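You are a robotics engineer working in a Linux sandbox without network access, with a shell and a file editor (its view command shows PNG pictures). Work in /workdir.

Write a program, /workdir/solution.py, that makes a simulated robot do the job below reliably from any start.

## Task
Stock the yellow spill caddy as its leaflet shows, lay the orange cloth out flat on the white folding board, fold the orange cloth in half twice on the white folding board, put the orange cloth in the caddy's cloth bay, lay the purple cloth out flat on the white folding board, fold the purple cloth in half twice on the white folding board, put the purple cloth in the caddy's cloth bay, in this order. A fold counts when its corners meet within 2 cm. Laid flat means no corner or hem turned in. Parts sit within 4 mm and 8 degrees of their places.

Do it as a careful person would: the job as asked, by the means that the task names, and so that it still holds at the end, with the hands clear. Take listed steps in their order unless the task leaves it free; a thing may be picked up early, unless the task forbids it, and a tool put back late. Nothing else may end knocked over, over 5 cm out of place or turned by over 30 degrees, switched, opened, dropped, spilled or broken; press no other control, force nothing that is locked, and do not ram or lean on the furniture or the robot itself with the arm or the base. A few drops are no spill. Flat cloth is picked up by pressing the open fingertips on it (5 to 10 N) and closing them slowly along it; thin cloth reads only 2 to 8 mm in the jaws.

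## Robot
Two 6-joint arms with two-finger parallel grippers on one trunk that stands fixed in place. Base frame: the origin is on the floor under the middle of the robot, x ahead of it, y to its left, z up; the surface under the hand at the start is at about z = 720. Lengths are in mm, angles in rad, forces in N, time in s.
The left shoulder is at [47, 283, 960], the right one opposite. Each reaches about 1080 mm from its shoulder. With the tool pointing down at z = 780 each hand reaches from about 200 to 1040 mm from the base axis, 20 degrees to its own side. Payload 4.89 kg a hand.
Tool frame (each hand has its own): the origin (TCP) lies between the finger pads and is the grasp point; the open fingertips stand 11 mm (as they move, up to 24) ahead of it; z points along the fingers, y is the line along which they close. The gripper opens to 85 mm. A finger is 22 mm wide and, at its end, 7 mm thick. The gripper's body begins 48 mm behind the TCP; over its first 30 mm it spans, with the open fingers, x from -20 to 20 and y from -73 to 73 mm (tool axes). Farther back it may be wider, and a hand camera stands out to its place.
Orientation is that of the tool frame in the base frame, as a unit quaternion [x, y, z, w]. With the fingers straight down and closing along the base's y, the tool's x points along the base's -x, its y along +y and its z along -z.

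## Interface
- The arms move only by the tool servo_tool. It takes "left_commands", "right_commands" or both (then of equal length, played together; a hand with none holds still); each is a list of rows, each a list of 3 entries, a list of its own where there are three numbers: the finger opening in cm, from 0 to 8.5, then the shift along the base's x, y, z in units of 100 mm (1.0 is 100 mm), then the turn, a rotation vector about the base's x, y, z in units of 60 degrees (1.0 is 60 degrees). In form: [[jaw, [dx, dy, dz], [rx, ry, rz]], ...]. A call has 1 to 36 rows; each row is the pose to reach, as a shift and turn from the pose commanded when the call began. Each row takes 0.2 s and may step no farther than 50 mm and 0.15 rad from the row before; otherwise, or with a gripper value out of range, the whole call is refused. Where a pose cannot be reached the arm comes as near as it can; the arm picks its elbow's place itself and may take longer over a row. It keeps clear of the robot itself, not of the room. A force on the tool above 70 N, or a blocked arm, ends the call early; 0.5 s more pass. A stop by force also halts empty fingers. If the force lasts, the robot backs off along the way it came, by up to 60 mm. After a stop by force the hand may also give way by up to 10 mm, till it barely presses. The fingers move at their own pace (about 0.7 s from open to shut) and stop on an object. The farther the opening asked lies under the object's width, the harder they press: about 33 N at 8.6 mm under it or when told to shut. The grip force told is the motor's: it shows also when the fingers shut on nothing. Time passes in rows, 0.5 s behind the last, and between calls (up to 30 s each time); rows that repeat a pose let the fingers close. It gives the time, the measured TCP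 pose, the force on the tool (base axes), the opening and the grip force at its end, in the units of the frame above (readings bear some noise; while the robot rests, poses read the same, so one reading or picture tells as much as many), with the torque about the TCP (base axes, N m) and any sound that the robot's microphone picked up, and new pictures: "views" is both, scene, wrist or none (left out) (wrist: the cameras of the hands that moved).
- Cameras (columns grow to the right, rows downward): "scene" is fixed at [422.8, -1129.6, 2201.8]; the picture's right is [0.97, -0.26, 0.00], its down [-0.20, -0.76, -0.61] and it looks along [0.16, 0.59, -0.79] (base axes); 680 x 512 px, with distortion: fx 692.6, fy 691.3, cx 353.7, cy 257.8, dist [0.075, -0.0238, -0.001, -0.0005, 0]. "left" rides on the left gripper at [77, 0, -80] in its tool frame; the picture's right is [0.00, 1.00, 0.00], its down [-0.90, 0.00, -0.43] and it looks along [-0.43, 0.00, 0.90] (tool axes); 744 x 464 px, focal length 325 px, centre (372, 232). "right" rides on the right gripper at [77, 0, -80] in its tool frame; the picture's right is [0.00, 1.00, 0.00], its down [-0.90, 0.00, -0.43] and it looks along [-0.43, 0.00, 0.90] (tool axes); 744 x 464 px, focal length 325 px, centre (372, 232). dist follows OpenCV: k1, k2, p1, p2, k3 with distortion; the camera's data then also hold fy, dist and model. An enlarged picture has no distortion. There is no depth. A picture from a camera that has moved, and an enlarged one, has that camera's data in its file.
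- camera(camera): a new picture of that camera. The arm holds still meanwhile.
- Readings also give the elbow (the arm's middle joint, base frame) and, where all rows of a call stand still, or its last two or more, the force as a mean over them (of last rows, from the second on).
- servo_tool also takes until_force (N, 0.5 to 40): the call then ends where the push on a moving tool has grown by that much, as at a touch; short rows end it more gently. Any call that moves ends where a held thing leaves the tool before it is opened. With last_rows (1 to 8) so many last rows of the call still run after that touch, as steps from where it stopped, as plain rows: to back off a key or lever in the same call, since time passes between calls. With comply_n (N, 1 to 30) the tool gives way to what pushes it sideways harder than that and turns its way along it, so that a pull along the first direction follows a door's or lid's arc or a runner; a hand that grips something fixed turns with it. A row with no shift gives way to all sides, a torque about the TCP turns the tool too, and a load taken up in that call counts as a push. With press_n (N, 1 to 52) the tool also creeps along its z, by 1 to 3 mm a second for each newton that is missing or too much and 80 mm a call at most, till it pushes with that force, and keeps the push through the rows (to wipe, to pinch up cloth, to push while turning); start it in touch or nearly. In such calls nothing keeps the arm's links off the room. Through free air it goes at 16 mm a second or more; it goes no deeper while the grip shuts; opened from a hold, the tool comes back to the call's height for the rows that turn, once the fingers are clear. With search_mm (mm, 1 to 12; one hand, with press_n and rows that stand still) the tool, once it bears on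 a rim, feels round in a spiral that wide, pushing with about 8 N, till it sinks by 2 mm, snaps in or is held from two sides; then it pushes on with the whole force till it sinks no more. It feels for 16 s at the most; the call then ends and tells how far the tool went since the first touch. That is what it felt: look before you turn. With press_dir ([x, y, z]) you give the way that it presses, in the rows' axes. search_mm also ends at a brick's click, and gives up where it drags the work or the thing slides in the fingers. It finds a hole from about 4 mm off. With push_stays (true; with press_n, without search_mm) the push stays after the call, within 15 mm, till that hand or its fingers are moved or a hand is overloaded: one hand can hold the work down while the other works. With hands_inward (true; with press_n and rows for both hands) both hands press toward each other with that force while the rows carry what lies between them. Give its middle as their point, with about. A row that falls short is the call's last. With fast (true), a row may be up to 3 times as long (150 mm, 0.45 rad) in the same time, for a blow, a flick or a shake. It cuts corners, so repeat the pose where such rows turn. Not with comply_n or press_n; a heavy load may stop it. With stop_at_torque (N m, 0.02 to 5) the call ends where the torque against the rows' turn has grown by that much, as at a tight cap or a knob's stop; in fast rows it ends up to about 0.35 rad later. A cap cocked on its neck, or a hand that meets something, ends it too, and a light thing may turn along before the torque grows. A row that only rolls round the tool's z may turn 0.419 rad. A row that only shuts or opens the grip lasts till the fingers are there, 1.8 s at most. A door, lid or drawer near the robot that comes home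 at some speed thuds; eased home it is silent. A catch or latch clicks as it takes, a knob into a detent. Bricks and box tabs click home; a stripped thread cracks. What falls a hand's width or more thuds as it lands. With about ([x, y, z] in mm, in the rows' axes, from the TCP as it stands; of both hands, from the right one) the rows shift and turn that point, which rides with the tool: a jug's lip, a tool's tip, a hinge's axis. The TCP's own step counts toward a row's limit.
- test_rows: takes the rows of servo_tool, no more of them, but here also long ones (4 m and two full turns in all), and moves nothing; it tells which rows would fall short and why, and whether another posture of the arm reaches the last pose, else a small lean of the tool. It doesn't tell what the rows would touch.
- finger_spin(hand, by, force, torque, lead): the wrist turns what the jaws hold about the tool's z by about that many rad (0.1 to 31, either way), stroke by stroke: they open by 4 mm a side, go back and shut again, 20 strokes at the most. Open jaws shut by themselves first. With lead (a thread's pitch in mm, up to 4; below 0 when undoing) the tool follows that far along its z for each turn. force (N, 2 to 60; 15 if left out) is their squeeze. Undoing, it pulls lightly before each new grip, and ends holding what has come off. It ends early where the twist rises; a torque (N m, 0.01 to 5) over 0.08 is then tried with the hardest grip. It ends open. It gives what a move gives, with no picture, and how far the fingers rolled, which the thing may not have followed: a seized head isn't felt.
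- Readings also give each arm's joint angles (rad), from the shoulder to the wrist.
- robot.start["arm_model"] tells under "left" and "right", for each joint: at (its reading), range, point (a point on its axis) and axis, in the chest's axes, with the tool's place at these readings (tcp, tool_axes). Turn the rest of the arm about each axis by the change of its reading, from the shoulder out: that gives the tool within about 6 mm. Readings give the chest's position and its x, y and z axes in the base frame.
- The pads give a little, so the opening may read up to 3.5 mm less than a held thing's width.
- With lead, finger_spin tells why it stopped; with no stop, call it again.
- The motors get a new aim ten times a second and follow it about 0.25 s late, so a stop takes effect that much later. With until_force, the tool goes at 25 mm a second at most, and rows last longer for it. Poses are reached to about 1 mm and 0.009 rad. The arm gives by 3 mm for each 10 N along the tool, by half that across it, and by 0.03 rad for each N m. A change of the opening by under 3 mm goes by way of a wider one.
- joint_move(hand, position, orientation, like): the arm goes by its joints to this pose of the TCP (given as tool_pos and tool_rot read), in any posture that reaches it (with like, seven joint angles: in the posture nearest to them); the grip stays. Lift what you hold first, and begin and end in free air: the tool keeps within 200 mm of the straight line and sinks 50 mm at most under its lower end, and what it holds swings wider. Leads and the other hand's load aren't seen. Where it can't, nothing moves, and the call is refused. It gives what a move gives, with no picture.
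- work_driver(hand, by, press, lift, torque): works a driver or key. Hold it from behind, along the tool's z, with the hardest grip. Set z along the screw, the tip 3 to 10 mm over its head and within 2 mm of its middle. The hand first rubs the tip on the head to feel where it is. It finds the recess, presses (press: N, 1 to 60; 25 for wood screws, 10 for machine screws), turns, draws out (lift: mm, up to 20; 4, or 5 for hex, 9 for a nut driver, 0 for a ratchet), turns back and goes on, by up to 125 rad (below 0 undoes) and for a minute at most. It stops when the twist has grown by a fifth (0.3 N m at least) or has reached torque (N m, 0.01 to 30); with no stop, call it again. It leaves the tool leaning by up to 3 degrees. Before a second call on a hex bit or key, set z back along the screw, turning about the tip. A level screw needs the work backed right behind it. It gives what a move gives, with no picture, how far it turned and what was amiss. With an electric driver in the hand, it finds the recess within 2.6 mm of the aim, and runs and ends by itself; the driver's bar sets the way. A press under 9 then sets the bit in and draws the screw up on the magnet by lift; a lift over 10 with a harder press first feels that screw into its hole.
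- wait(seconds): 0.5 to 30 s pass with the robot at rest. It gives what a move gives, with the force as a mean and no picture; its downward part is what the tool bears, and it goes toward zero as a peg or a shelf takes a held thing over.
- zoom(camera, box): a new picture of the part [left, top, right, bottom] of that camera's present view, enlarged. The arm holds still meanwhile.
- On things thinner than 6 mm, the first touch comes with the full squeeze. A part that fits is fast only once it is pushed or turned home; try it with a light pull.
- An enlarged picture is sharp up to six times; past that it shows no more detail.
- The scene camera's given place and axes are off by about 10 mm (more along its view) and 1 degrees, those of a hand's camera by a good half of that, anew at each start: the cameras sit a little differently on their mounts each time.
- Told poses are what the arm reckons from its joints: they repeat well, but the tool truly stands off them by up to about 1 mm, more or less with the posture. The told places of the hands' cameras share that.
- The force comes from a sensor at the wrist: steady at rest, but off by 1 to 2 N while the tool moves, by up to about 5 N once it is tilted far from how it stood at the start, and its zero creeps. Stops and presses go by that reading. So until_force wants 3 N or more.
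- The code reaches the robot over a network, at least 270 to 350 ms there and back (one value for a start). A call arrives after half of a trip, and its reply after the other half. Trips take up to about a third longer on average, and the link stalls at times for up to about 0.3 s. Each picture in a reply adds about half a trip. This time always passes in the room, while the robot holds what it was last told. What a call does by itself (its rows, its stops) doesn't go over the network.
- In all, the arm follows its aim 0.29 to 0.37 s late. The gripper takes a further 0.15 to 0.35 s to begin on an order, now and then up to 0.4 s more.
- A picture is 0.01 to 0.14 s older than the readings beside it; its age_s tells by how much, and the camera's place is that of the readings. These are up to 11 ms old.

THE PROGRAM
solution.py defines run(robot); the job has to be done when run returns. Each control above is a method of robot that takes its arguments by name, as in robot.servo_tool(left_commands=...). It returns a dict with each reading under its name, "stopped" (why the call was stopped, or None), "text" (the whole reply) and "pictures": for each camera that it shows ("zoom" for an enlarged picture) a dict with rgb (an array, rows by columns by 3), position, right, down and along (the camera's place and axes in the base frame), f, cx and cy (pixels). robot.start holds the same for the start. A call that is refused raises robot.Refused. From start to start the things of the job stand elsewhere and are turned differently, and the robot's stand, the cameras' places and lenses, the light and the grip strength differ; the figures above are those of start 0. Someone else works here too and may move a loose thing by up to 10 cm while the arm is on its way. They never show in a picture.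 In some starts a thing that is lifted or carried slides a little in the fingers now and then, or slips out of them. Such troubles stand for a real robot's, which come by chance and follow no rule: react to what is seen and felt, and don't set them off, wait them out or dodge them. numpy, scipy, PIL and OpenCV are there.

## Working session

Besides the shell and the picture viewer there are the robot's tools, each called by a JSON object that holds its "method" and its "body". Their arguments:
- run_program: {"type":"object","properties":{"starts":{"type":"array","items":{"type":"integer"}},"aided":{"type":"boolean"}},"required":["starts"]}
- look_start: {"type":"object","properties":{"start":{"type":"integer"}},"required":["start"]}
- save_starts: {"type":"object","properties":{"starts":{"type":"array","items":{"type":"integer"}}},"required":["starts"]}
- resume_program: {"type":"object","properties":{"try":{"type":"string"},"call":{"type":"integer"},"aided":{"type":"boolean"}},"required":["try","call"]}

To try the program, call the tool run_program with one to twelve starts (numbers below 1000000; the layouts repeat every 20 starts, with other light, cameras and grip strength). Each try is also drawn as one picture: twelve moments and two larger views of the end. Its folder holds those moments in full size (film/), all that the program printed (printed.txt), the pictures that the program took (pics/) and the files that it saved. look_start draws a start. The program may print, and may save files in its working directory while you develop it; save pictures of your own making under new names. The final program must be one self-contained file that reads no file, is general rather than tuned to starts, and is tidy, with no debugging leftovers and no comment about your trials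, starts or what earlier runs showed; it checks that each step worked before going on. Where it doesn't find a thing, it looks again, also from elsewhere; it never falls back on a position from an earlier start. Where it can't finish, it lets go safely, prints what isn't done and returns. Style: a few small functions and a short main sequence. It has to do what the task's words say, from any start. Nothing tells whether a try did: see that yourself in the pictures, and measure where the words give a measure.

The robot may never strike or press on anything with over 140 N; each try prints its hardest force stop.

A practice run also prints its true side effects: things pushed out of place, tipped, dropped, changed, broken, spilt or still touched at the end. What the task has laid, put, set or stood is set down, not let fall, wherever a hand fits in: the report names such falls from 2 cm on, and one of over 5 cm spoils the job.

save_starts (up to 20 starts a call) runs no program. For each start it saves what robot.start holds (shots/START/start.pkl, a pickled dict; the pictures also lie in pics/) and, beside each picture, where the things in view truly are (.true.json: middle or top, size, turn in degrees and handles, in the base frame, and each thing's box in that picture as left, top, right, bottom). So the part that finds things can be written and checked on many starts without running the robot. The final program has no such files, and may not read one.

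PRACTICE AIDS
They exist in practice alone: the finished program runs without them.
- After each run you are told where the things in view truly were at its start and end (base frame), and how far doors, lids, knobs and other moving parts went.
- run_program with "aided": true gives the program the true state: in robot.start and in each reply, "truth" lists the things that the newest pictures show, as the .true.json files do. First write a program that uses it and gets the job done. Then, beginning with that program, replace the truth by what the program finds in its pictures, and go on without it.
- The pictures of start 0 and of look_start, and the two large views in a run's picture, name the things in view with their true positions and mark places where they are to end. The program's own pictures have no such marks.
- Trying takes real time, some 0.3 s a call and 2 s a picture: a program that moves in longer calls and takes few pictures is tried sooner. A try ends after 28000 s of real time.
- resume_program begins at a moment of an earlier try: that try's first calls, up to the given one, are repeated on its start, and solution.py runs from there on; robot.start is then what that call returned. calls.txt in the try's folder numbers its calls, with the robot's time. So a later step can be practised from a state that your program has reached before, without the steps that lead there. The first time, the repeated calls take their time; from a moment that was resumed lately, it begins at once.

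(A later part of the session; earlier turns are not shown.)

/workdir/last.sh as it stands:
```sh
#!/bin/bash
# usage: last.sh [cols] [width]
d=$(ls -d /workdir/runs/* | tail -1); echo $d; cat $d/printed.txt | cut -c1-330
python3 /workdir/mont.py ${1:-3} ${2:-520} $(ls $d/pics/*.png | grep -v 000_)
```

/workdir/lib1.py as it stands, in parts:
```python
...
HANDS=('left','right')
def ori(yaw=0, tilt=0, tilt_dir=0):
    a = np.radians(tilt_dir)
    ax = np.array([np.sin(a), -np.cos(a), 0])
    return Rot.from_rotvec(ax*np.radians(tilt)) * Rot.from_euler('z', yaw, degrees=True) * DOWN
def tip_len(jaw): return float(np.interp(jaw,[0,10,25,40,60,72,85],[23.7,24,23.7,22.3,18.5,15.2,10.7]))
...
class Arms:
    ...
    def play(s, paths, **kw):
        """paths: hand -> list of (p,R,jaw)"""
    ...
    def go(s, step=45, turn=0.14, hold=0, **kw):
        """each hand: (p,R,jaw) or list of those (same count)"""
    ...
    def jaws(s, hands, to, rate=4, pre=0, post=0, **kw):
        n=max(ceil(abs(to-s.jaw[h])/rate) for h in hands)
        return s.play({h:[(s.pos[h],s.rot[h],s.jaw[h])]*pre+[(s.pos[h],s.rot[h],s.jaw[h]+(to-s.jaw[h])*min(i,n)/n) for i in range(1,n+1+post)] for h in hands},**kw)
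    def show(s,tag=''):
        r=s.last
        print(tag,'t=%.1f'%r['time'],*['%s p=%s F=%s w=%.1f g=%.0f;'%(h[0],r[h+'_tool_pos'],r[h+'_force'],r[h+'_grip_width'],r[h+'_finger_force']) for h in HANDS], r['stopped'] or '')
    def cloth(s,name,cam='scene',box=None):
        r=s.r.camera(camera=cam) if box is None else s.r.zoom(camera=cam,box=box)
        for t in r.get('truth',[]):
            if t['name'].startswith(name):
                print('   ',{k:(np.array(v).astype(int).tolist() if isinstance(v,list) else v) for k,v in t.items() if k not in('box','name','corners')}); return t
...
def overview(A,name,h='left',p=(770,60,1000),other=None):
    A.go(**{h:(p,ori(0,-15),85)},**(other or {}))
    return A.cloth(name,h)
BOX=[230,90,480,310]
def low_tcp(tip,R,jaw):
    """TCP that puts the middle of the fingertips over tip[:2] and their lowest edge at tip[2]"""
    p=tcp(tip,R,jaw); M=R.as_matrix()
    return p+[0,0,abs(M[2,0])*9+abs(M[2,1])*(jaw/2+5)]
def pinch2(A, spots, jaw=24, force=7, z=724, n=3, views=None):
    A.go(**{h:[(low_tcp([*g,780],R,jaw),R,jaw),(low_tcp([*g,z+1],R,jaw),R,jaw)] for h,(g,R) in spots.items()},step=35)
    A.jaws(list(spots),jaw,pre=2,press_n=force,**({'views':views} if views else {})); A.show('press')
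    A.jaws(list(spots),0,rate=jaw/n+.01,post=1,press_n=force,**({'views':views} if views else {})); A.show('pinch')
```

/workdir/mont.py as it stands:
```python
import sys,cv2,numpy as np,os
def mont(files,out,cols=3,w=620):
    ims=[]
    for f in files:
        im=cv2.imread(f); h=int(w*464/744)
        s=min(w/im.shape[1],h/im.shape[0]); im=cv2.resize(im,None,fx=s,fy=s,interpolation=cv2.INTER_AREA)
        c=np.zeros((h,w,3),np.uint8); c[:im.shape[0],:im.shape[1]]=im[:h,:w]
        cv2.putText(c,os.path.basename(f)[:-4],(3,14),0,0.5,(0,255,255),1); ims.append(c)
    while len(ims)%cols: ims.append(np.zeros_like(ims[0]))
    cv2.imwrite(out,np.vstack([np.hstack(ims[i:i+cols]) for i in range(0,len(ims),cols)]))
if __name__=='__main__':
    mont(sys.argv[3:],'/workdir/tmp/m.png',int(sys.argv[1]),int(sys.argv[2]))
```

{"method": "resume_program", "body": {"try": "runs/008_start0", "call": 23, "aided": true}}

```text
start 0: the program ran to its end; ended at 105 s after 9 calls; force stops 0; side effects: none; picture: runs/010_start0/film.png
truly, at the start (base frame, mm): spill caddy middle [798.0, -406.0, 735.0], turned -102.0 degrees; granule shaker middle [936.0, -196.0, 772.0], turned -97.0 degrees; degreaser bottle middle [741.0, -199.0, 767.0], turned -84.0 degrees; glove tube middle [620.0, -204.0, 762.0], turned -105.0 degrees; waste bag tube middle [879.0, -211.0, 762.0], turned -90.0 degrees; test strip tube middle [834.0, -180.0, 755.0], turned -93.0 degrees; bag tie tube middle [692.0, -209.0, 757.0], turned -108.0 degrees; orange cloth middle [704.0, 321.0, 736.0], its own corners [[745.0, 402.0, 721.0], [621.0, 398.0, 721.0], [648.0, 230.0, 724.0], [787.0, 245.0, 747.0]], 34% lying open; white folding board top [785.0, 30.0, 723.0], turned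 -90.0 degrees; caddy's cloth bay top [805.0, -376.0, 724.0], turned -102.0 degrees; purple cloth middle [919.0, 318.0, 733.0], its own corners [[958.0, 425.0, 732.0], [866.0, 414.0, 721.0], [864.0, 229.0, 721.0], [1009.0, 255.0, 721.0]], 34% lying open
truly, at the end (base frame, mm): spill caddy middle [798.0, -406.0, 735.0], turned -102.0 degrees; granule shaker middle [936.0, -196.0, 772.0], turned -97.0 degrees; degreaser bottle middle [741.0, -199.0, 767.0], turned -84.0 degrees; glove tube middle [620.0, -204.0, 762.0], turned -105.0 degrees; waste bag tube middle [879.0, -211.0, 762.0], turned -90.0 degrees; test strip tube middle [834.0, -180.0, 755.0], turned -93.0 degrees; bag tie tube middle [692.0, -209.0, 757.0], turned -108.0 degrees; orange cloth middle [673.0, 19.0, 727.0], its own corners [[639.0, 145.0, 726.0], [613.0, 155.0, 724.0], [637.0, -118.0, 724.0], [626.0, -102.0, 743.0]], 50% lying open; white folding board top [785.0, 30.0, 723.0], turned -90.0 degrees; caddy's cloth bay top [805.0, -376.0, 724.0], turned -102.0 degrees; purple cloth middle [919.0, 318.0, 733.0], its own corners [[958.0, 425.0, 732.0], [866.0, 414.0, 721.0], [864.0, 229.0, 721.0], [1009.0, 255.0, 721.0]], 34% lying open; spill kit leaflet middle [1116.0, -14.0, 853.0], turned -81.0 degrees
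press t=82.5 l p=[895.2, 150.9, 747.9] F=[-1.9, 0.1, 8.0] w=24.0 g=0; r p=[904.9, -84.2, 748.4] F=[-1.0, -1.1, 8.3] w=24.3 g=0; 
pinch t=90.5 l p=[895.5, 150.4, 748.4] F=[1.0, -2.1, 6.1] w=1.6 g=22; r p=[904.9, -83.8, 748.5] F=[-0.4, 0.1, 7.3] w=1.1 g=20; 
laid t=96.7 l p=[610.7, 141.2, 749.4] F=[0.6, -0.4, 11.7] w=0.8 g=19; r p=[614.2, -101.9, 748.9] F=[-1.0, -0.7, 5.5] w=0.8 g=19; 
open t=100.3 l p=[610.4, 141.4, 750.4] F=[-0.9, -0.2, 1.8] w=30.0 g=0; r p=[614.2, -101.8, 749.9] F=[-0.8, -1.3, 1.3] w=30.0 g=0; 
    {'centre': [673, 19, 727], 'top_z': 743.0, 'own_corners': [[639, 145, 726], [613, 155, 724], [637, -118, 724], [626, -102, 743]], 'lies_open': 0.5}
77.20377993583679
```

```bash
cd /workdir; ./last.sh 4 480 | head -1
```

```text
/workdir/runs/010_start0
```

View /workdir/tmp/m.png

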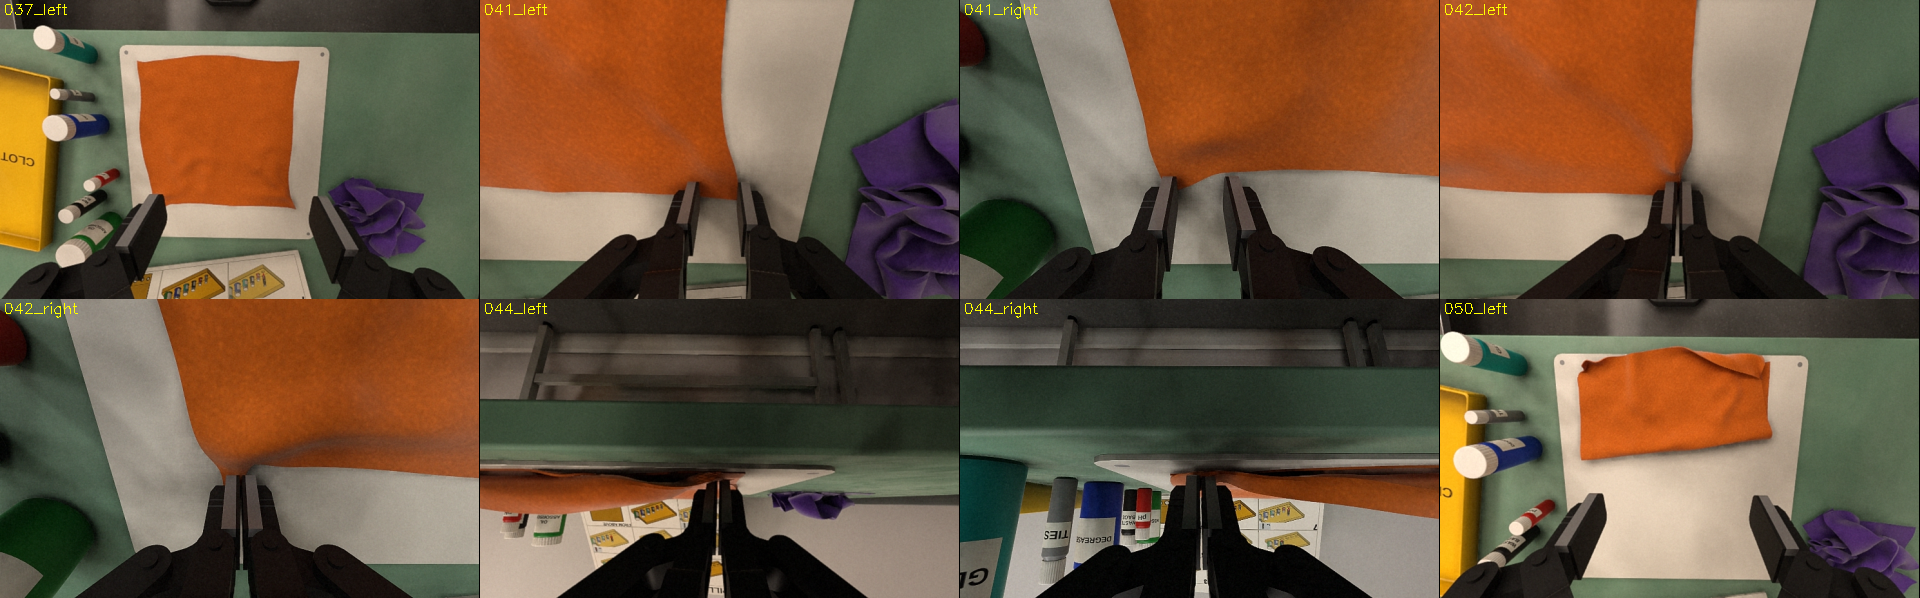

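```bash
cd /workdir; cat lib1.py > solution.py; cat >> solution.py <<'EOF'
def run(robot):
    A = Arms(robot)
    t0=time.time()
    FL,NL,NR,FR=np.array([[899, 169], [628, 159], [631, -120], [906, -102]],float)
    ky=11; jaw=26
    g={'left':FL+[-12+jaw/2,-ky],'right':FR+[-22+jaw/2,ky]}; e={'left':NL+[10,-ky],'right':NR+[10,ky]}
    R={'left':ori(-90),'right':ori(-90)}
    A.go(**{h:([*g[h],900],R[h],jaw) for h in HANDS})
    pinch2(A,{h:(g[h],R[h]) for h in HANDS},jaw=jaw,views='wrist')
    A.go(**{h:([*g[h],790],None,None) for h in HANDS},step=20); 
    for h in HANDS: robot.zoom(camera=h,box=[272,230,472,400])
    prof=[(0.25,80,0),(0.5,118,0),(0.75,80,0),(1,25,0),(1,7,0)]
    A.go(**{h:[([*(g[h]+(e[h]-g[h])*u),747+z],None,None) for u,z,t in prof] for h in HANDS},step=20,views='wrist'); A.show('laid')
    A.go(**{h:(A.pos[h]+[0,0,1],None,30) for h in HANDS},hold=3,views='wrist'); A.show('open')
    A.go(**{h:(A.pos[h]+[-30,0,60],None,None) for h in HANDS},step=25)
    overview(A,'orange',p=(740,30,930),other={'right':([650,-350,1000],ori(0),85)})
    print(time.time()-t0)
EOF
```

```text
(no output)
```

{"method": "resume_program", "body": {"try": "runs/008_start0", "call": 23, "aided": true}}

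```text
start 0: the program ran to its end; ended at 106 s after 12 calls; force stops 0; side effects: none; picture: runs/011_start0/film.png
truly, at the start (base frame, mm): spill caddy middle [798.0, -406.0, 735.0], turned -102.0 degrees; granule shaker middle [936.0, -196.0, 772.0], turned -97.0 degrees; degreaser bottle middle [741.0, -199.0, 767.0], turned -84.0 degrees; glove tube middle [620.0, -204.0, 762.0], turned -105.0 degrees; waste bag tube middle [879.0, -211.0, 762.0], turned -90.0 degrees; test strip tube middle [834.0, -180.0, 755.0], turned -93.0 degrees; bag tie tube middle [692.0, -209.0, 757.0], turned -108.0 degrees; orange cloth middle [704.0, 321.0, 736.0], its own corners [[745.0, 402.0, 721.0], [621.0, 398.0, 721.0], [648.0, 230.0, 724.0], [787.0, 245.0, 747.0]], 34% lying open; white folding board top [785.0, 30.0, 723.0], turned -90.0 degrees; caddy's cloth bay top [805.0, -376.0, 724.0], turned -102.0 degrees; purple cloth middle [919.0, 318.0, 733.0], its own corners [[958.0, 425.0, 732.0], [866.0, 414.0, 721.0], [864.0, 229.0, 721.0], [1009.0, 255.0, 721.0]], 34% lying open
truly, at the end (base frame, mm): spill caddy middle [798.0, -406.0, 735.0], turned -102.0 degrees; granule shaker middle [936.0, -196.0, 772.0], turned -97.0 degrees; degreaser bottle middle [741.0, -199.0, 767.0], turned -84.0 degrees; glove tube middle [620.0, -204.0, 762.0], turned -105.0 degrees; waste bag tube middle [879.0, -211.0, 762.0], turned -90.0 degrees; test strip tube middle [834.0, -180.0, 755.0], turned -93.0 degrees; bag tie tube middle [692.0, -209.0, 757.0], turned -108.0 degrees; orange cloth middle [709.0, -23.0, 726.0], its own corners [[778.0, 120.0, 729.0], [664.0, 141.0, 724.0], [570.0, -122.0, 722.0], [639.0, -110.0, 733.0]], 67% lying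 open; white folding board top [785.0, 30.0, 723.0], turned -90.0 degrees; caddy's cloth bay top [805.0, -376.0, 724.0], turned -102.0 degrees; purple cloth middle [919.0, 318.0, 733.0], its own corners [[958.0, 425.0, 732.0], [866.0, 414.0, 721.0], [864.0, 229.0, 721.0], [1009.0, 255.0, 721.0]], 34% lying open; spill kit leaflet middle [1116.0, -14.0, 853.0], turned -81.0 degrees
press t=82.2 l p=[900.2, 157.1, 747.8] F=[-1.2, 0.1, 8.2] w=26.5 g=1; r p=[896.7, -92.0, 748.4] F=[-0.3, -0.2, 6.8] w=26.5 g=1; 
pinch t=89.7 l p=[900.4, 157.3, 748.5] F=[1.2, -0.7, 6.5] w=6.8 g=7; r p=[896.9, -91.5, 748.7] F=[-1.8, -0.5, 8.8] w=1.9 g=19; 
  stopped stopped in row 3 (left hand): the held thing left the tool; the commanded pose is now the measured one
laid t=97.5 l p=[637.6, 148.6, 754.0] F=[0.0, -0.1, -0.1] w=0.0 g=26; r p=[641.3, -108.9, 754.6] F=[0.2, -0.5, -0.2] w=1.9 g=18; 
open t=99.7 l p=[637.8, 148.7, 755.0] F=[0.2, -0.3, -0.2] w=30.0 g=0; r p=[641.6, -108.7, 755.7] F=[0.3, -0.3, 0.1] w=30.0 g=0; 
    {'centre': [709, -23, 726], 'top_z': 738.0, 'own_corners': [[778, 120, 729], [664, 141, 724], [570, -122, 722], [639, -110, 733]], 'lies_open': 0.67}
87.70124959945679
```

```bash
cd /workdir; ./last.sh 4 480 | head -1
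```

```text
/workdir/runs/011_start0
```

View /workdir/tmp/m.png

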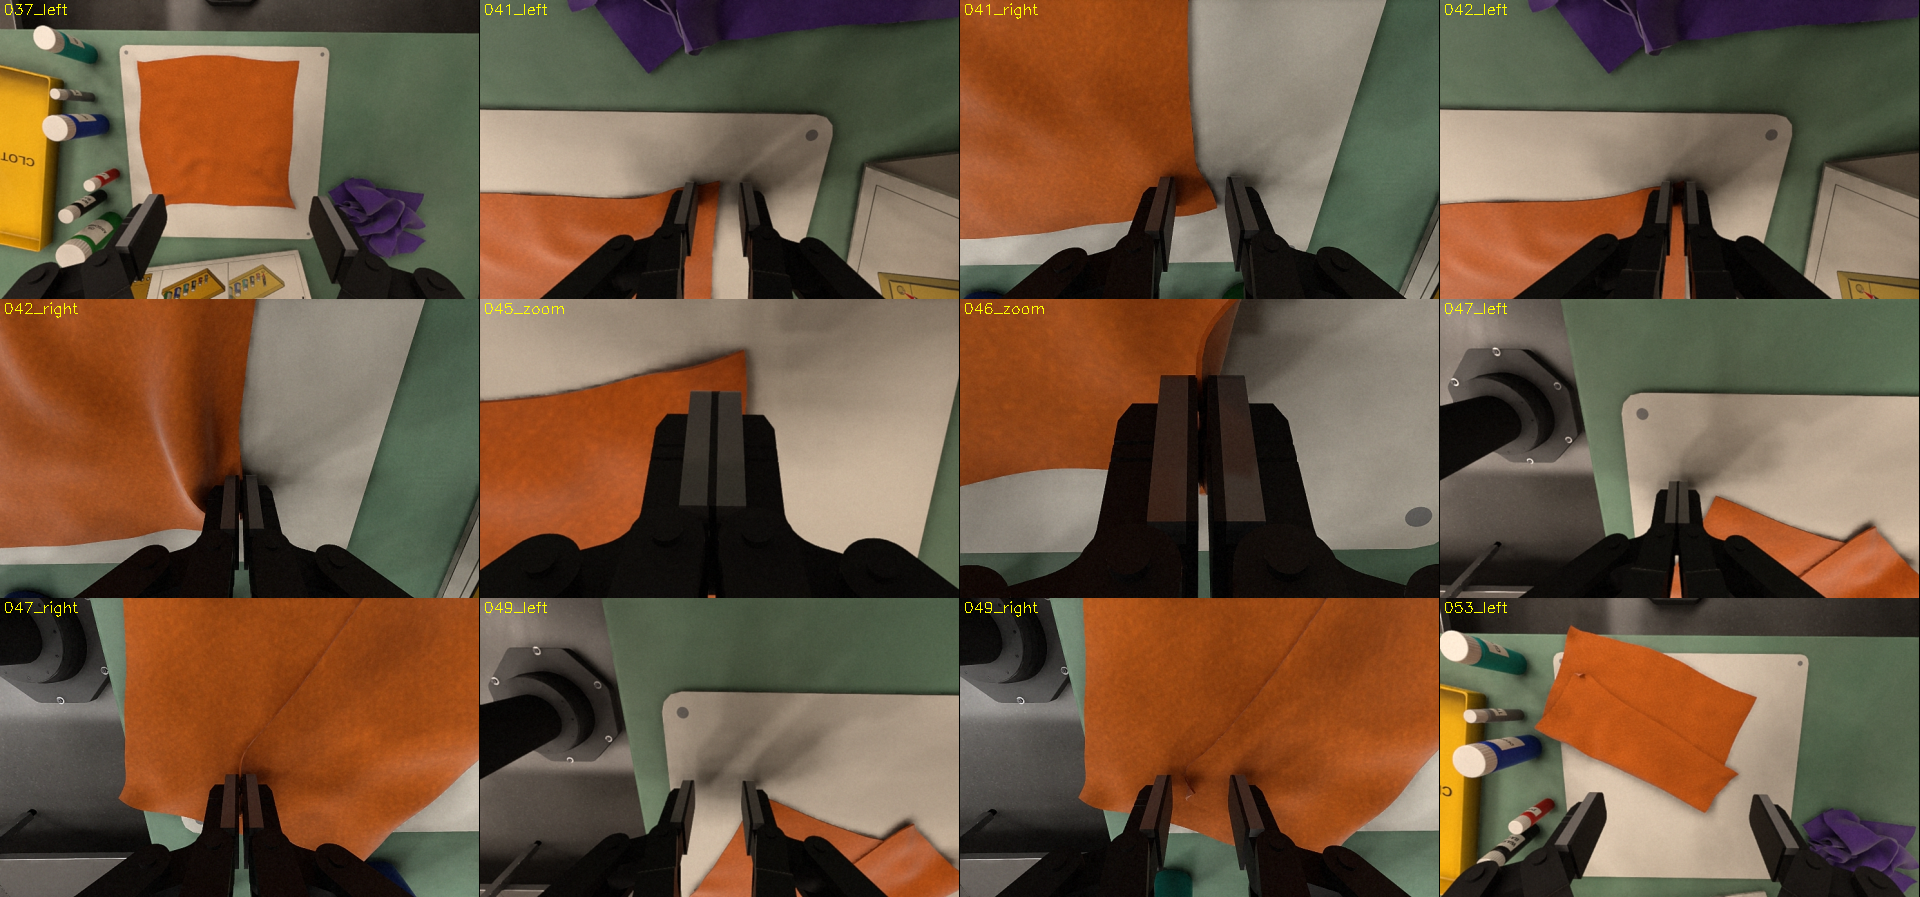

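```bash
cd /workdir; cat >> lib1.py <<'EOF'
def pinch3(A, spots, jaw=26, force=7, z=724, n=4, views=None):
    V={'views':views} if views else {}
    A.go(**{h:[(low_tcp([*g,780],R,jaw),R,jaw),(low_tcp([*g,z+1],R,jaw),R,jaw)] for h,(g,R) in spots.items()},step=35)
    A.jaws(list(spots),jaw,pre=2,press_n=force,**V); A.show('press')
    A.play({h:[(A.pos[h]+[0,0,0.05*(i%2)],A.rot[h],jaw*(1-min(i,n)/n)) for i in range(1,n+4)] for h in spots},**V); A.show('pinch')
EOF
cat lib1.py > solution.py; cat >> solution.py <<'EOF'
def run(robot):
    A = Arms(robot)
    t0=time.time()
    FL,NL,NR,FR=np.array([[899, 169], [628, 159], [631, -120], [906, -102]],float)
    ky=13; jaw=30
    g={'left':FL+[-22+jaw/2,-ky],'right':FR+[-26+jaw/2,ky]}; e={'left':NL+[14,-ky],'right':NR+[14,ky]}
    R={'left':ori(-90),'right':ori(-90)}
    A.go(**{h:([*g[h],900],R[h],jaw) for h in HANDS})
    pinch3(A,{h:(g[h],R[h]) for h in HANDS},jaw=jaw)
    A.go(**{h:([*g[h],790],None,None) for h in HANDS},step=20); A.show('up')
    for h in HANDS: robot.zoom(camera=h,box=[272,230,472,400])
    prof=[(0.25,75,0),(0.5,110,0),(0.75,75,0),(1,22,0),(1,7,0)]
    A.go(**{h:[([*(g[h]+(e[h]-g[h])*u),747+z],None,None) for u,z,t in prof] for h in HANDS},step=20,views='wrist'); A.show('laid')
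    A.go(**{h:(A.pos[h]+[0,0,1],None,36) for h in HANDS},hold=3,views='wrist'); A.show('open')
    A.go(**{h:(A.pos[h]+[-30,0,60],None,None) for h in HANDS},step=25)
    overview(A,'orange',p=(740,30,930),other={'right':([650,-350,1000],ori(0),85)})
    print(time.time()-t0)
EOF
```

```text
(no output)
```

{"method": "resume_program", "body": {"try": "runs/008_start0", "call": 23, "aided": true}}

```text
start 0: the program ran to its end; ended at 106 s after 12 calls; force stops 0; side effects: none; picture: runs/012_start0/film.png
truly, at the start (base frame, mm): spill caddy middle [798.0, -406.0, 735.0], turned -102.0 degrees; granule shaker middle [936.0, -196.0, 772.0], turned -97.0 degrees; degreaser bottle middle [741.0, -199.0, 767.0], turned -84.0 degrees; glove tube middle [620.0, -204.0, 762.0], turned -105.0 degrees; waste bag tube middle [879.0, -211.0, 762.0], turned -90.0 degrees; test strip tube middle [834.0, -180.0, 755.0], turned -93.0 degrees; bag tie tube middle [692.0, -209.0, 757.0], turned -108.0 degrees; orange cloth middle [704.0, 321.0, 736.0], its own corners [[745.0, 402.0, 721.0], [621.0, 398.0, 721.0], [648.0, 230.0, 724.0], [787.0, 245.0, 747.0]], 34% lying open; white folding board top [785.0, 30.0, 723.0], turned -90.0 degrees; caddy's cloth bay top [805.0, -376.0, 724.0], turned -102.0 degrees; purple cloth middle [919.0, 318.0, 733.0], its own corners [[958.0, 425.0, 732.0], [866.0, 414.0, 721.0], [864.0, 229.0, 721.0], [1009.0, 255.0, 721.0]], 34% lying open
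truly, at the end (base frame, mm): spill caddy middle [798.0, -406.0, 735.0], turned -102.0 degrees; granule shaker middle [936.0, -196.0, 772.0], turned -97.0 degrees; degreaser bottle middle [741.0, -199.0, 767.0], turned -84.0 degrees; glove tube middle [620.0, -204.0, 762.0], turned -105.0 degrees; waste bag tube middle [879.0, -211.0, 762.0], turned -90.0 degrees; test strip tube middle [834.0, -180.0, 755.0], turned -93.0 degrees; bag tie tube middle [692.0, -209.0, 757.0], turned -108.0 degrees; orange cloth middle [690.0, 8.0, 726.0], its own corners [[607.0, 145.0, 739.0], [643.0, 153.0, 724.0], [643.0, -126.0, 724.0], [627.0, -112.0, 733.0]], 53% lying open; white folding board top [785.0, 30.0, 723.0], turned -90.0 degrees; caddy's cloth bay top [805.0, -376.0, 724.0], turned -102.0 degrees; purple cloth middle [919.0, 318.0, 733.0], its own corners [[958.0, 425.0, 732.0], [866.0, 414.0, 721.0], [864.0, 229.0, 721.0], [1009.0, 255.0, 721.0]], 34% lying open; spill kit leaflet middle [1116.0, -14.0, 853.0], turned -81.0 degrees
press t=82.1 l p=[891.9, 156.2, 747.4] F=[-1.3, 0.0, 7.9] w=30.8 g=1; r p=[895.2, -88.9, 747.9] F=[-0.4, -0.4, 9.1] w=30.5 g=1; 
pinch t=89.9 l p=[892.4, 155.4, 748.2] F=[-1.4, -0.3, 7.7] w=1.6 g=32; r p=[895.8, -88.5, 748.6] F=[-1.2, -1.0, 8.1] w=2.4 g=10; 
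up t=91.5 l p=[891.3, 156.8, 785.0] F=[0.2, -0.3, -0.2] w=1.6 g=32; r p=[894.7, -89.6, 784.5] F=[-0.3, -0.1, -0.4] w=1.9 g=10; 
laid t=97.4 l p=[642.6, 145.3, 753.8] F=[0.0, -1.6, 0.5] w=1.6 g=32; r p=[644.8, -106.8, 754.9] F=[0.1, 1.0, 1.1] w=1.9 g=10; 
open t=99.6 l p=[642.4, 145.6, 754.9] F=[0.1, -0.2, -0.1] w=35.6 g=0; r p=[645.0, -107.0, 755.6] F=[-0.2, -0.5, 0.0] w=35.9 g=0; 
    {'centre': [690, 8, 726], 'top_z': 740.0, 'own_corners': [[607, 145, 739], [643, 153, 724], [643, -126, 724], [627, -112, 733]], 'lies_open': 0.53}
80.7680037021637
```

```bash
cd /workdir; ./last.sh 4 480 | head -1
```

```text
/workdir/runs/012_start0
```

View /workdir/tmp/m.png

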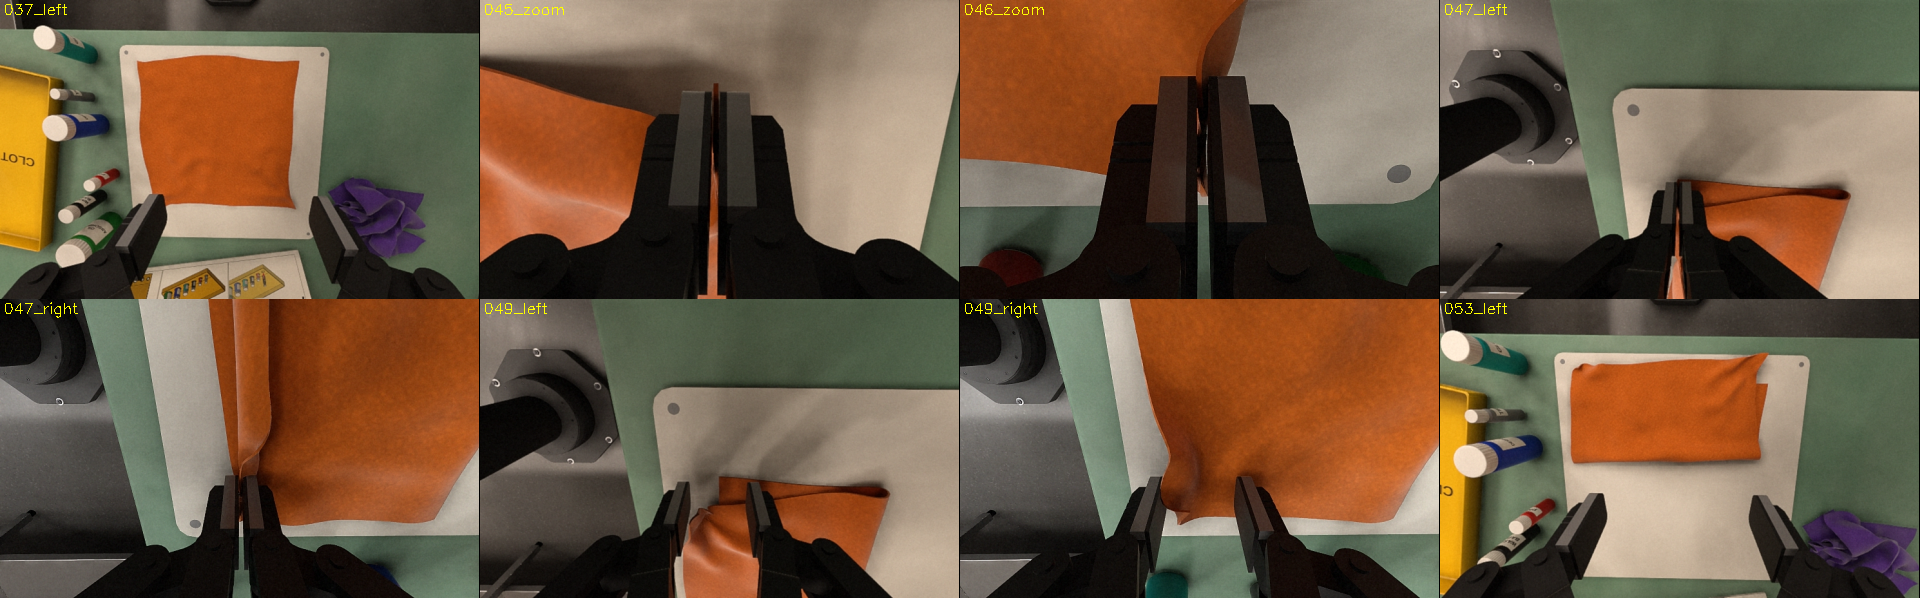

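```bash
cd /workdir; cat >> lib1.py <<'EOF'
def edge_grasp(A, spots, jaw=32, force=7, z=724, n=4, film=None):
    """spots: hand -> (xy of inner finger's face, outward dir, R)"""
    A.go(**{h:[(low_tcp([*(g+o*jaw/2),780],R,jaw),R,jaw),(low_tcp([*(g+o*jaw/2),z+1],R,jaw),R,jaw)] for h,(g,o,R) in spots.items()},step=35)
    A.jaws(list(spots),jaw,pre=2,press_n=force); A.show('press')
    if film:
        for i in range(1,n+1):
            A.play({h:[(A.pos[h]+[*(-o*jaw/2/n),0],A.rot[h],jaw*(1-i/n))]*2 for h,(g,o,R) in spots.items()}); A.show('pinch')
            A.r.zoom(camera=film,box=[272,240,472,400])
    else:
        A.play({h:[(A.pos[h]+[*(-o*jaw/2*min(i,n)/n),0],A.rot[h],jaw*(1-min(i,n)/n)) for i in range(1,n+3)] for h,(g,o,R) in spots.items()}); A.show('pinch')
EOF
cat lib1.py > solution.py; cat >> solution.py <<'EOF'
def run(robot):
    A = Arms(robot)
    t0=time.time()
    FL,NL,NR,FR=np.array([[899, 169], [628, 159], [631, -120], [906, -102]],float)
    ky=13; jaw=32; d=24
    g={'left':FL+[-d,-ky],'right':FR+[-d,ky]}; e={'left':NL+[d+2,-ky-2],'right':NR+[d+2,ky+2]}
    R={'left':ori(-90),'right':ori(-90)}; o=np.array([1,0.])
    A.go(**{h:([*g[h],900],R[h],jaw) for h in HANDS})
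    edge_grasp(A,{h:(g[h],o,R[h]) for h in HANDS},jaw=jaw,film='left')
    prof=[(0.03,15,0),(0.25,65,0),(0.5,108,0),(0.75,70,0),(1,18,0),(1,6,0)]
    A.go(**{h:[([*(g[h]+(e[h]-g[h])*u),747+z],None,None) for u,z,t in prof] for h in HANDS},step=20,views='wrist'); A.show('laid')
    A.go(**{h:(A.pos[h]+[0,0,1],None,50) for h in HANDS},hold=3,views='wrist'); A.show('open')
    A.go(**{h:(A.pos[h]+[-20,0,60],None,None) for h in HANDS},step=25)
    overview(A,'orange',p=(740,30,930),other={'right':([650,-350,1000],ori(0),85)})
    print(time.time()-t0)
EOF
```

```text
(no output)
```

{"method": "resume_program", "body": {"try": "runs/008_start0", "call": 23, "aided": true}}

```text
start 0: the program ran to its end; ended at 105 s after 16 calls; force stops 0; side effects: none; picture: runs/013_start0/film.png
truly, at the start (base frame, mm): spill caddy middle [798.0, -406.0, 735.0], turned -102.0 degrees; granule shaker middle [936.0, -196.0, 772.0], turned -97.0 degrees; degreaser bottle middle [741.0, -199.0, 767.0], turned -84.0 degrees; glove tube middle [620.0, -204.0, 762.0], turned -105.0 degrees; waste bag tube middle [879.0, -211.0, 762.0], turned -90.0 degrees; test strip tube middle [834.0, -180.0, 755.0], turned -93.0 degrees; bag tie tube middle [692.0, -209.0, 757.0], turned -108.0 degrees; orange cloth middle [704.0, 321.0, 736.0], its own corners [[745.0, 402.0, 721.0], [621.0, 398.0, 721.0], [648.0, 230.0, 724.0], [787.0, 245.0, 747.0]], 34% lying open; white folding board top [785.0, 30.0, 723.0], turned -90.0 degrees; caddy's cloth bay top [805.0, -376.0, 724.0], turned -102.0 degrees; purple cloth middle [919.0, 318.0, 733.0], its own corners [[958.0, 425.0, 732.0], [866.0, 414.0, 721.0], [864.0, 229.0, 721.0], [1009.0, 255.0, 721.0]], 34%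 lying open
truly, at the end (base frame, mm): spill caddy middle [798.0, -406.0, 735.0], turned -102.0 degrees; granule shaker middle [936.0, -196.0, 772.0], turned -97.0 degrees; degreaser bottle middle [741.0, -199.0, 767.0], turned -84.0 degrees; glove tube middle [620.0, -204.0, 762.0], turned -105.0 degrees; waste bag tube middle [879.0, -211.0, 762.0], turned -90.0 degrees; test strip tube middle [834.0, -180.0, 755.0], turned -93.0 degrees; bag tie tube middle [692.0, -209.0, 757.0], turned -108.0 degrees; orange cloth middle [691.0, 11.0, 726.0], its own corners [[598.0, 136.0, 737.0], [599.0, 140.0, 724.0], [652.0, -135.0, 727.0], [674.0, -111.0, 738.0]], 52% lying open; white folding board top [785.0, 30.0, 723.0], turned -90.0 degrees; caddy's cloth bay top [805.0, -376.0, 724.0], turned -102.0 degrees; purple cloth middle [919.0, 318.0, 733.0], its own corners [[958.0, 425.0, 732.0], [866.0, 414.0, 721.0], [864.0, 229.0, 721.0], [1009.0, 255.0, 721.0]], 34% lying open; spill kit leaflet middle [1116.0, -14.0, 853.0], turned -81.0 degrees
press t=82.1 l p=[891.2, 155.8, 747.1] F=[-2.2, 0.2, 8.0] w=32.7 g=2; r p=[898.7, -88.9, 747.8] F=[-0.6, -0.6, 8.1] w=32.1 g=1; 
pinch t=84.2 l p=[887.8, 155.8, 747.8] F=[0.0, -0.7, 9.3] w=24.3 g=1; r p=[895.1, -88.8, 748.3] F=[0.1, -0.5, 9.0] w=24.0 g=0; 
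pinch t=86.8 l p=[883.5, 155.6, 748.2] F=[0.4, 0.0, 9.7] w=14.3 g=0; r p=[891.2, -88.5, 748.6] F=[-1.1, -0.2, 7.8] w=15.9 g=0; 
pinch t=89.5 l p=[880.6, 155.0, 748.2] F=[2.5, -0.4, 10.0] w=8.4 g=3; r p=[887.2, -88.6, 748.9] F=[1.3, 0.5, 7.2] w=5.9 g=1; 
pinch t=91.4 l p=[876.6, 155.3, 748.2] F=[2.7, -0.4, 10.0] w=8.4 g=3; r p=[883.6, -88.8, 748.8] F=[2.1, -0.3, 7.6] w=1.6 g=32; 
laid t=96.5 l p=[653.1, 144.6, 752.8] F=[0.8, 2.0, 11.6] w=2.4 g=22; r p=[655.8, -104.8, 749.6] F=[-0.5, -1.0, 5.2] w=1.6 g=32; 
open t=99.3 l p=[652.2, 144.3, 747.7] F=[0.2, -0.1, 0.0] w=49.7 g=0; r p=[655.7, -104.7, 748.9] F=[0.0, -0.5, 0.1] w=50.5 g=0; 
    {'centre': [691, 11, 726], 'top_z': 738.0, 'own_corners': [[598, 136, 737], [599, 140, 724], [652, -135, 727], [674, -111, 738]], 'lies_open': 0.52}
91.73338317871094
```

```bash
cd /workdir; ./last.sh 5 384 | head -1
```

```text
/workdir/runs/013_start0
```

View /workdir/tmp/m.png

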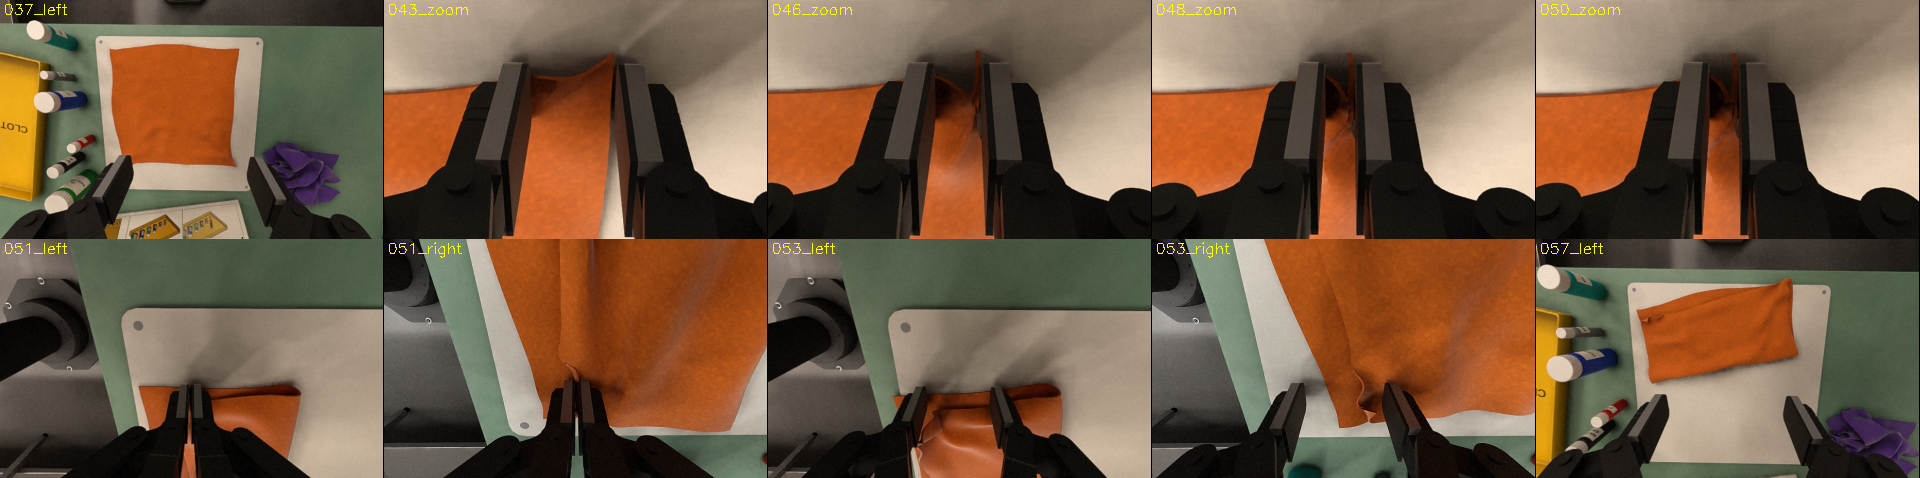

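```bash
cd /workdir; cat >> lib1.py <<'EOF'
def pinch4(A, spots, jaw=40, force=7, z=724, n=3, views=None):
    V={'views':views} if views else {}
    A.go(**{h:[(low_tcp([*g,780],R,jaw),R,jaw),(low_tcp([*g,z+1],R,jaw),R,jaw)] for h,(g,R) in spots.items()},step=35)
    A.jaws(list(spots),jaw,pre=2,press_n=force); A.show('press')
    dz=tip_len(0)-tip_len(jaw)
    A.play({h:[(A.pos[h]+[0,0,tip_len(jaw*(1-i/n))-tip_len(jaw)],A.rot[h],jaw*(1-i/n)) for i in range(1,n+1)]+[(A.pos[h]+[0,0,dz],A.rot[h],0)]*2 for h in spots},**V); A.show('pinch')
    A.go(**{h:(A.pos[h]+[0,0,15],None,None) for h in spots}); A.show('up')
EOF
cat lib1.py > solution.py; cat >> solution.py <<'EOF'
def run(robot):
    A = Arms(robot)
    t0=time.time()
    FL,NL,NR,FR=np.array([[899, 169], [628, 159], [631, -120], [906, -102]],float)
    g={'left':(FL+NL)/2+[0,-22],'right':(FR+NR)/2+[0,14]}
    R={'left':ori(-90),'right':ori(-90)}
    A.go(**{h:([*g[h],900],R[h],40) for h in HANDS})
    pinch4(A,{h:(g[h],R[h]) for h in HANDS},views='wrist')
    def both(pts,**kw): return A.go(**{h:[([x,g[h][1],747+z],None,None) for x,z in pts] for h in HANDS},**kw)
    both([(765,160)],step=20,hold=3,views='both'); A.cloth('orange',box=BOX)
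    both([(700,150),(720,110),(770,50),(820,18),(850,7)],step=18,views='wrist'); A.show('laid')
    A.go(**{h:(A.pos[h]+[0,0,1],None,30) for h in HANDS},hold=3); A.show('open')
    A.go(**{h:(A.pos[h]+[10,0,60],None,None) for h in HANDS},step=25)
    overview(A,'orange',p=(790,30,930),other={'right':([650,-350,1000],ori(0),85)})
    print(time.time()-t0)
EOF
```

```text
(no output)
```

{"method": "resume_program", "body": {"try": "runs/008_start0", "call": 23, "aided": true}}

```text
start 0: the program ran to its end; ended at 109 s after 12 calls; force stops 0; side effects: none; picture: runs/014_start0/film.png
truly, at the start (base frame, mm): spill caddy middle [798.0, -406.0, 735.0], turned -102.0 degrees; granule shaker middle [936.0, -196.0, 772.0], turned -97.0 degrees; degreaser bottle middle [741.0, -199.0, 767.0], turned -84.0 degrees; glove tube middle [620.0, -204.0, 762.0], turned -105.0 degrees; waste bag tube middle [879.0, -211.0, 762.0], turned -90.0 degrees; test strip tube middle [834.0, -180.0, 755.0], turned -93.0 degrees; bag tie tube middle [692.0, -209.0, 757.0], turned -108.0 degrees; orange cloth middle [704.0, 321.0, 736.0], its own corners [[745.0, 402.0, 721.0], [621.0, 398.0, 721.0], [648.0, 230.0, 724.0], [787.0, 245.0, 747.0]], 34% lying open; white folding board top [785.0, 30.0, 723.0], turned -90.0 degrees; caddy's cloth bay top [805.0, -376.0, 724.0], turned -102.0 degrees; purple cloth middle [919.0, 318.0, 733.0], its own corners [[958.0, 425.0, 732.0], [866.0, 414.0, 721.0], [864.0, 229.0, 721.0], [1009.0, 255.0, 721.0]], 34% lying open
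truly, at the end (base frame, mm): spill caddy middle [798.0, -406.0, 735.0], turned -102.0 degrees; granule shaker middle [936.0, -196.0, 772.0], turned -97.0 degrees; degreaser bottle middle [741.0, -199.0, 767.0], turned -84.0 degrees; glove tube middle [620.0, -204.0, 762.0], turned -105.0 degrees; waste bag tube middle [879.0, -211.0, 762.0], turned -90.0 degrees; test strip tube middle [834.0, -180.0, 755.0], turned -93.0 degrees; bag tie tube middle [692.0, -209.0, 757.0], turned -108.0 degrees; orange cloth middle [793.0, 19.0, 726.0], its own corners [[730.0, 169.0, 727.0], [727.0, 160.0, 729.0], [729.0, -120.0, 728.0], [728.0, -108.0, 724.0]], 53% lying open; white folding board top [785.0, 30.0, 723.0], turned -90.0 degrees; caddy's cloth bay top [805.0, -376.0, 724.0], turned -102.0 degrees; purple cloth middle [919.0, 318.0, 733.0], its own corners [[958.0, 425.0, 732.0], [866.0, 414.0, 721.0], [864.0, 229.0, 721.0], [1009.0, 255.0, 721.0]], 34% lying open; spill kit leaflet middle [1116.0, -14.0, 853.0], turned -81.0 degrees
press t=82.9 l p=[763.7, 141.7, 746.4] F=[-2.1, -0.1, 7.7] w=40.8 g=2; r p=[768.6, -95.9, 746.8] F=[-1.3, -0.8, 8.0] w=40.8 g=2; 
pinch t=90.5 l p=[764.2, 141.4, 748.3] F=[0.9, -0.3, 8.3] w=3.2 g=5; r p=[769.0, -96.1, 748.6] F=[-1.2, -1.0, 7.3] w=2.7 g=4; 
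up t=92.1 l p=[763.1, 141.7, 758.4] F=[0.0, -0.4, -0.5] w=2.7 g=4; r p=[768.6, -96.2, 759.1] F=[-0.5, -0.2, -0.3] w=2.4 g=3; 
    {'centre': [765, 19, 823], 'top_z': 896.0, 'own_corners': [[760, 169, 759], [759, 158, 758], [754, -118, 761], [768, -109, 757]], 'lies_open': 0.1}
laid t=101.0 l p=[850.5, 141.7, 753.9] F=[0.1, -0.6, 0.2] w=2.7 g=4; r p=[850.3, -97.0, 754.8] F=[-0.4, -0.6, -0.4] w=2.7 g=4; 
open t=103.2 l p=[850.1, 141.7, 755.1] F=[-0.2, -0.4, -0.1] w=30.0 g=0; r p=[850.0, -96.9, 755.3] F=[-0.2, -0.4, 0.1] w=29.7 g=0; 
    {'centre': [793, 19, 726], 'top_z': 739.0, 'own_corners': [[730, 169, 727], [727, 160, 729], [729, -120, 728], [728, -108, 724]], 'lies_open': 0.53}
95.00084567070007
```

```bash
cd /workdir; ./last.sh 4 480 | head -1
```

```text
/workdir/runs/014_start0
```

View /workdir/tmp/m.png

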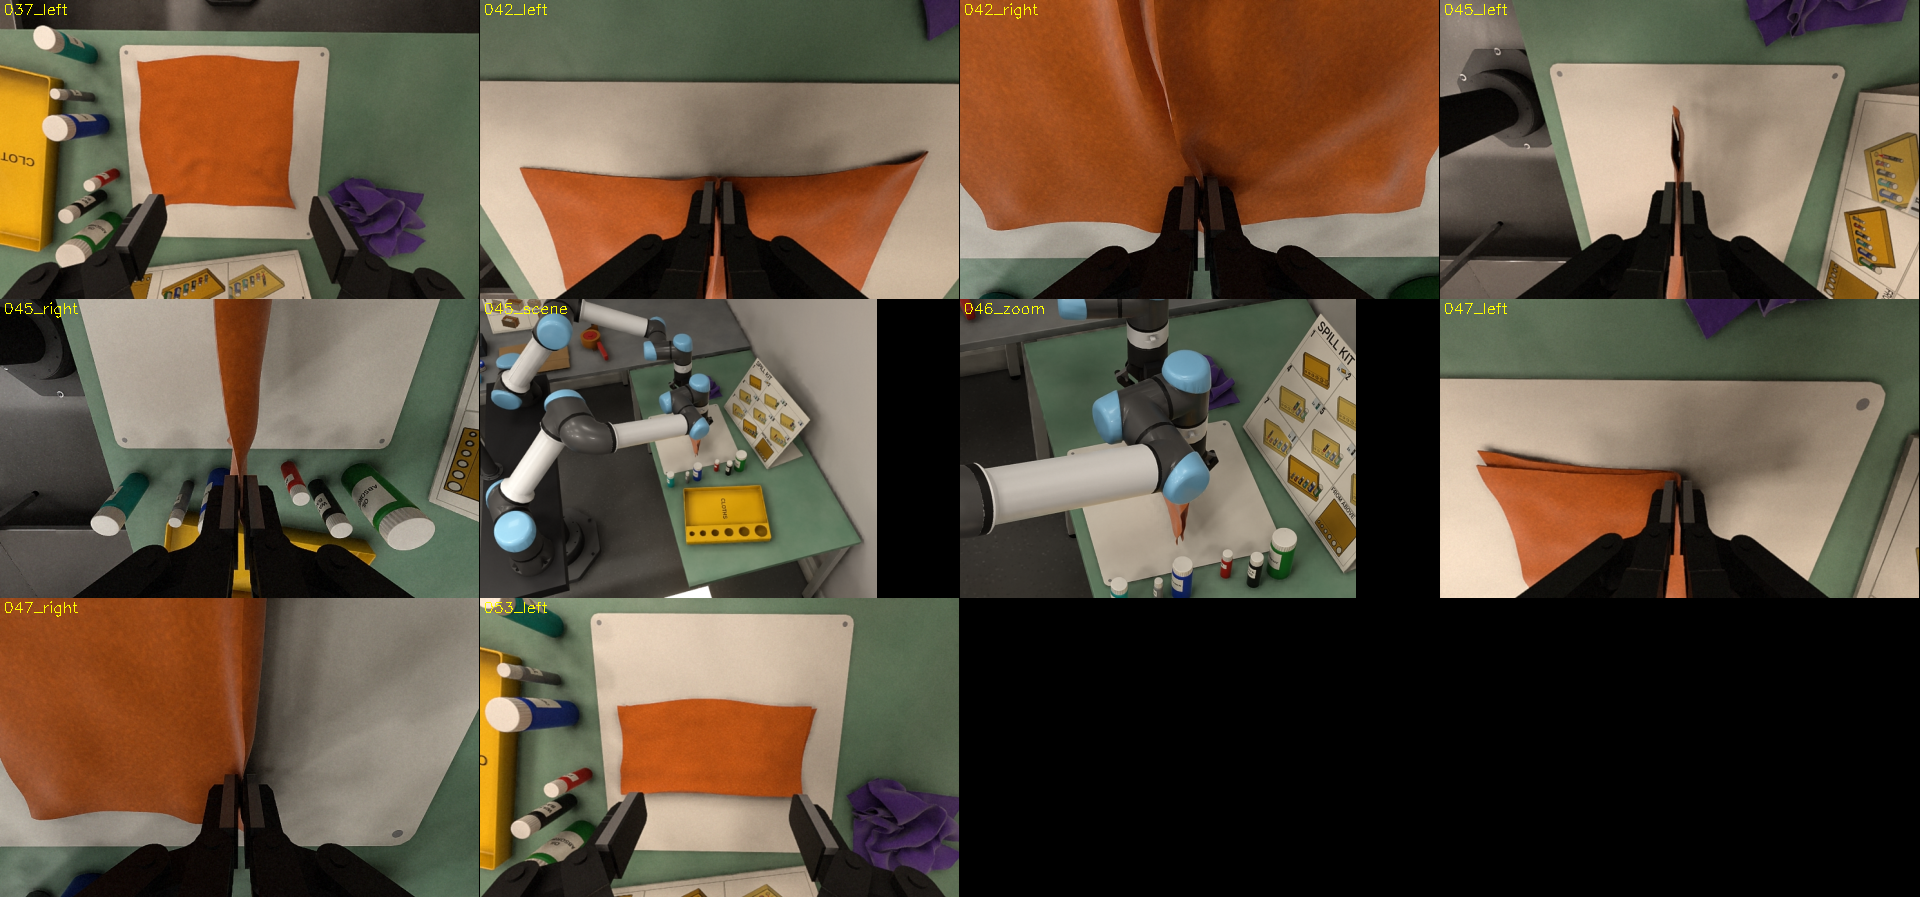

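```bash
cd /workdir; tail -1 runs/014*/calls.txt; cat lib1.py > solution.py; cat >> solution.py <<'EOF'
def run(robot):
    A = Arms(robot)
    t0=time.time()
    g=np.array([795,24.]); h='left'
    A.go(left=([*g,850],ori(0),50))
    pinch4(A,{h:(g,ori(0))},jaw=50,views='wrist')
    def both(pts,**kw): return A.go(left=[([g[0],g[1]+y,747+z],None,None) for y,z in pts],**kw)
    both([(0,160)],step=20,hold=3,views='wrist'); A.cloth('orange',box=BOX)
    both([(65,150),(45,110),(-5,50),(-55,18),(-85,9)],step=18,views='wrist'); A.show('laid')
    A.go(left=(A.pos[h]+[0,0,1],None,30),hold=3); A.show('open')
    A.go(left=(A.pos[h]+[0,-10,60],None,None),step=25)
    overview(A,'orange',p=(790,10,880))
    print(time.time()-t0)
EOF
```

```text
35 108.5 s camera
```

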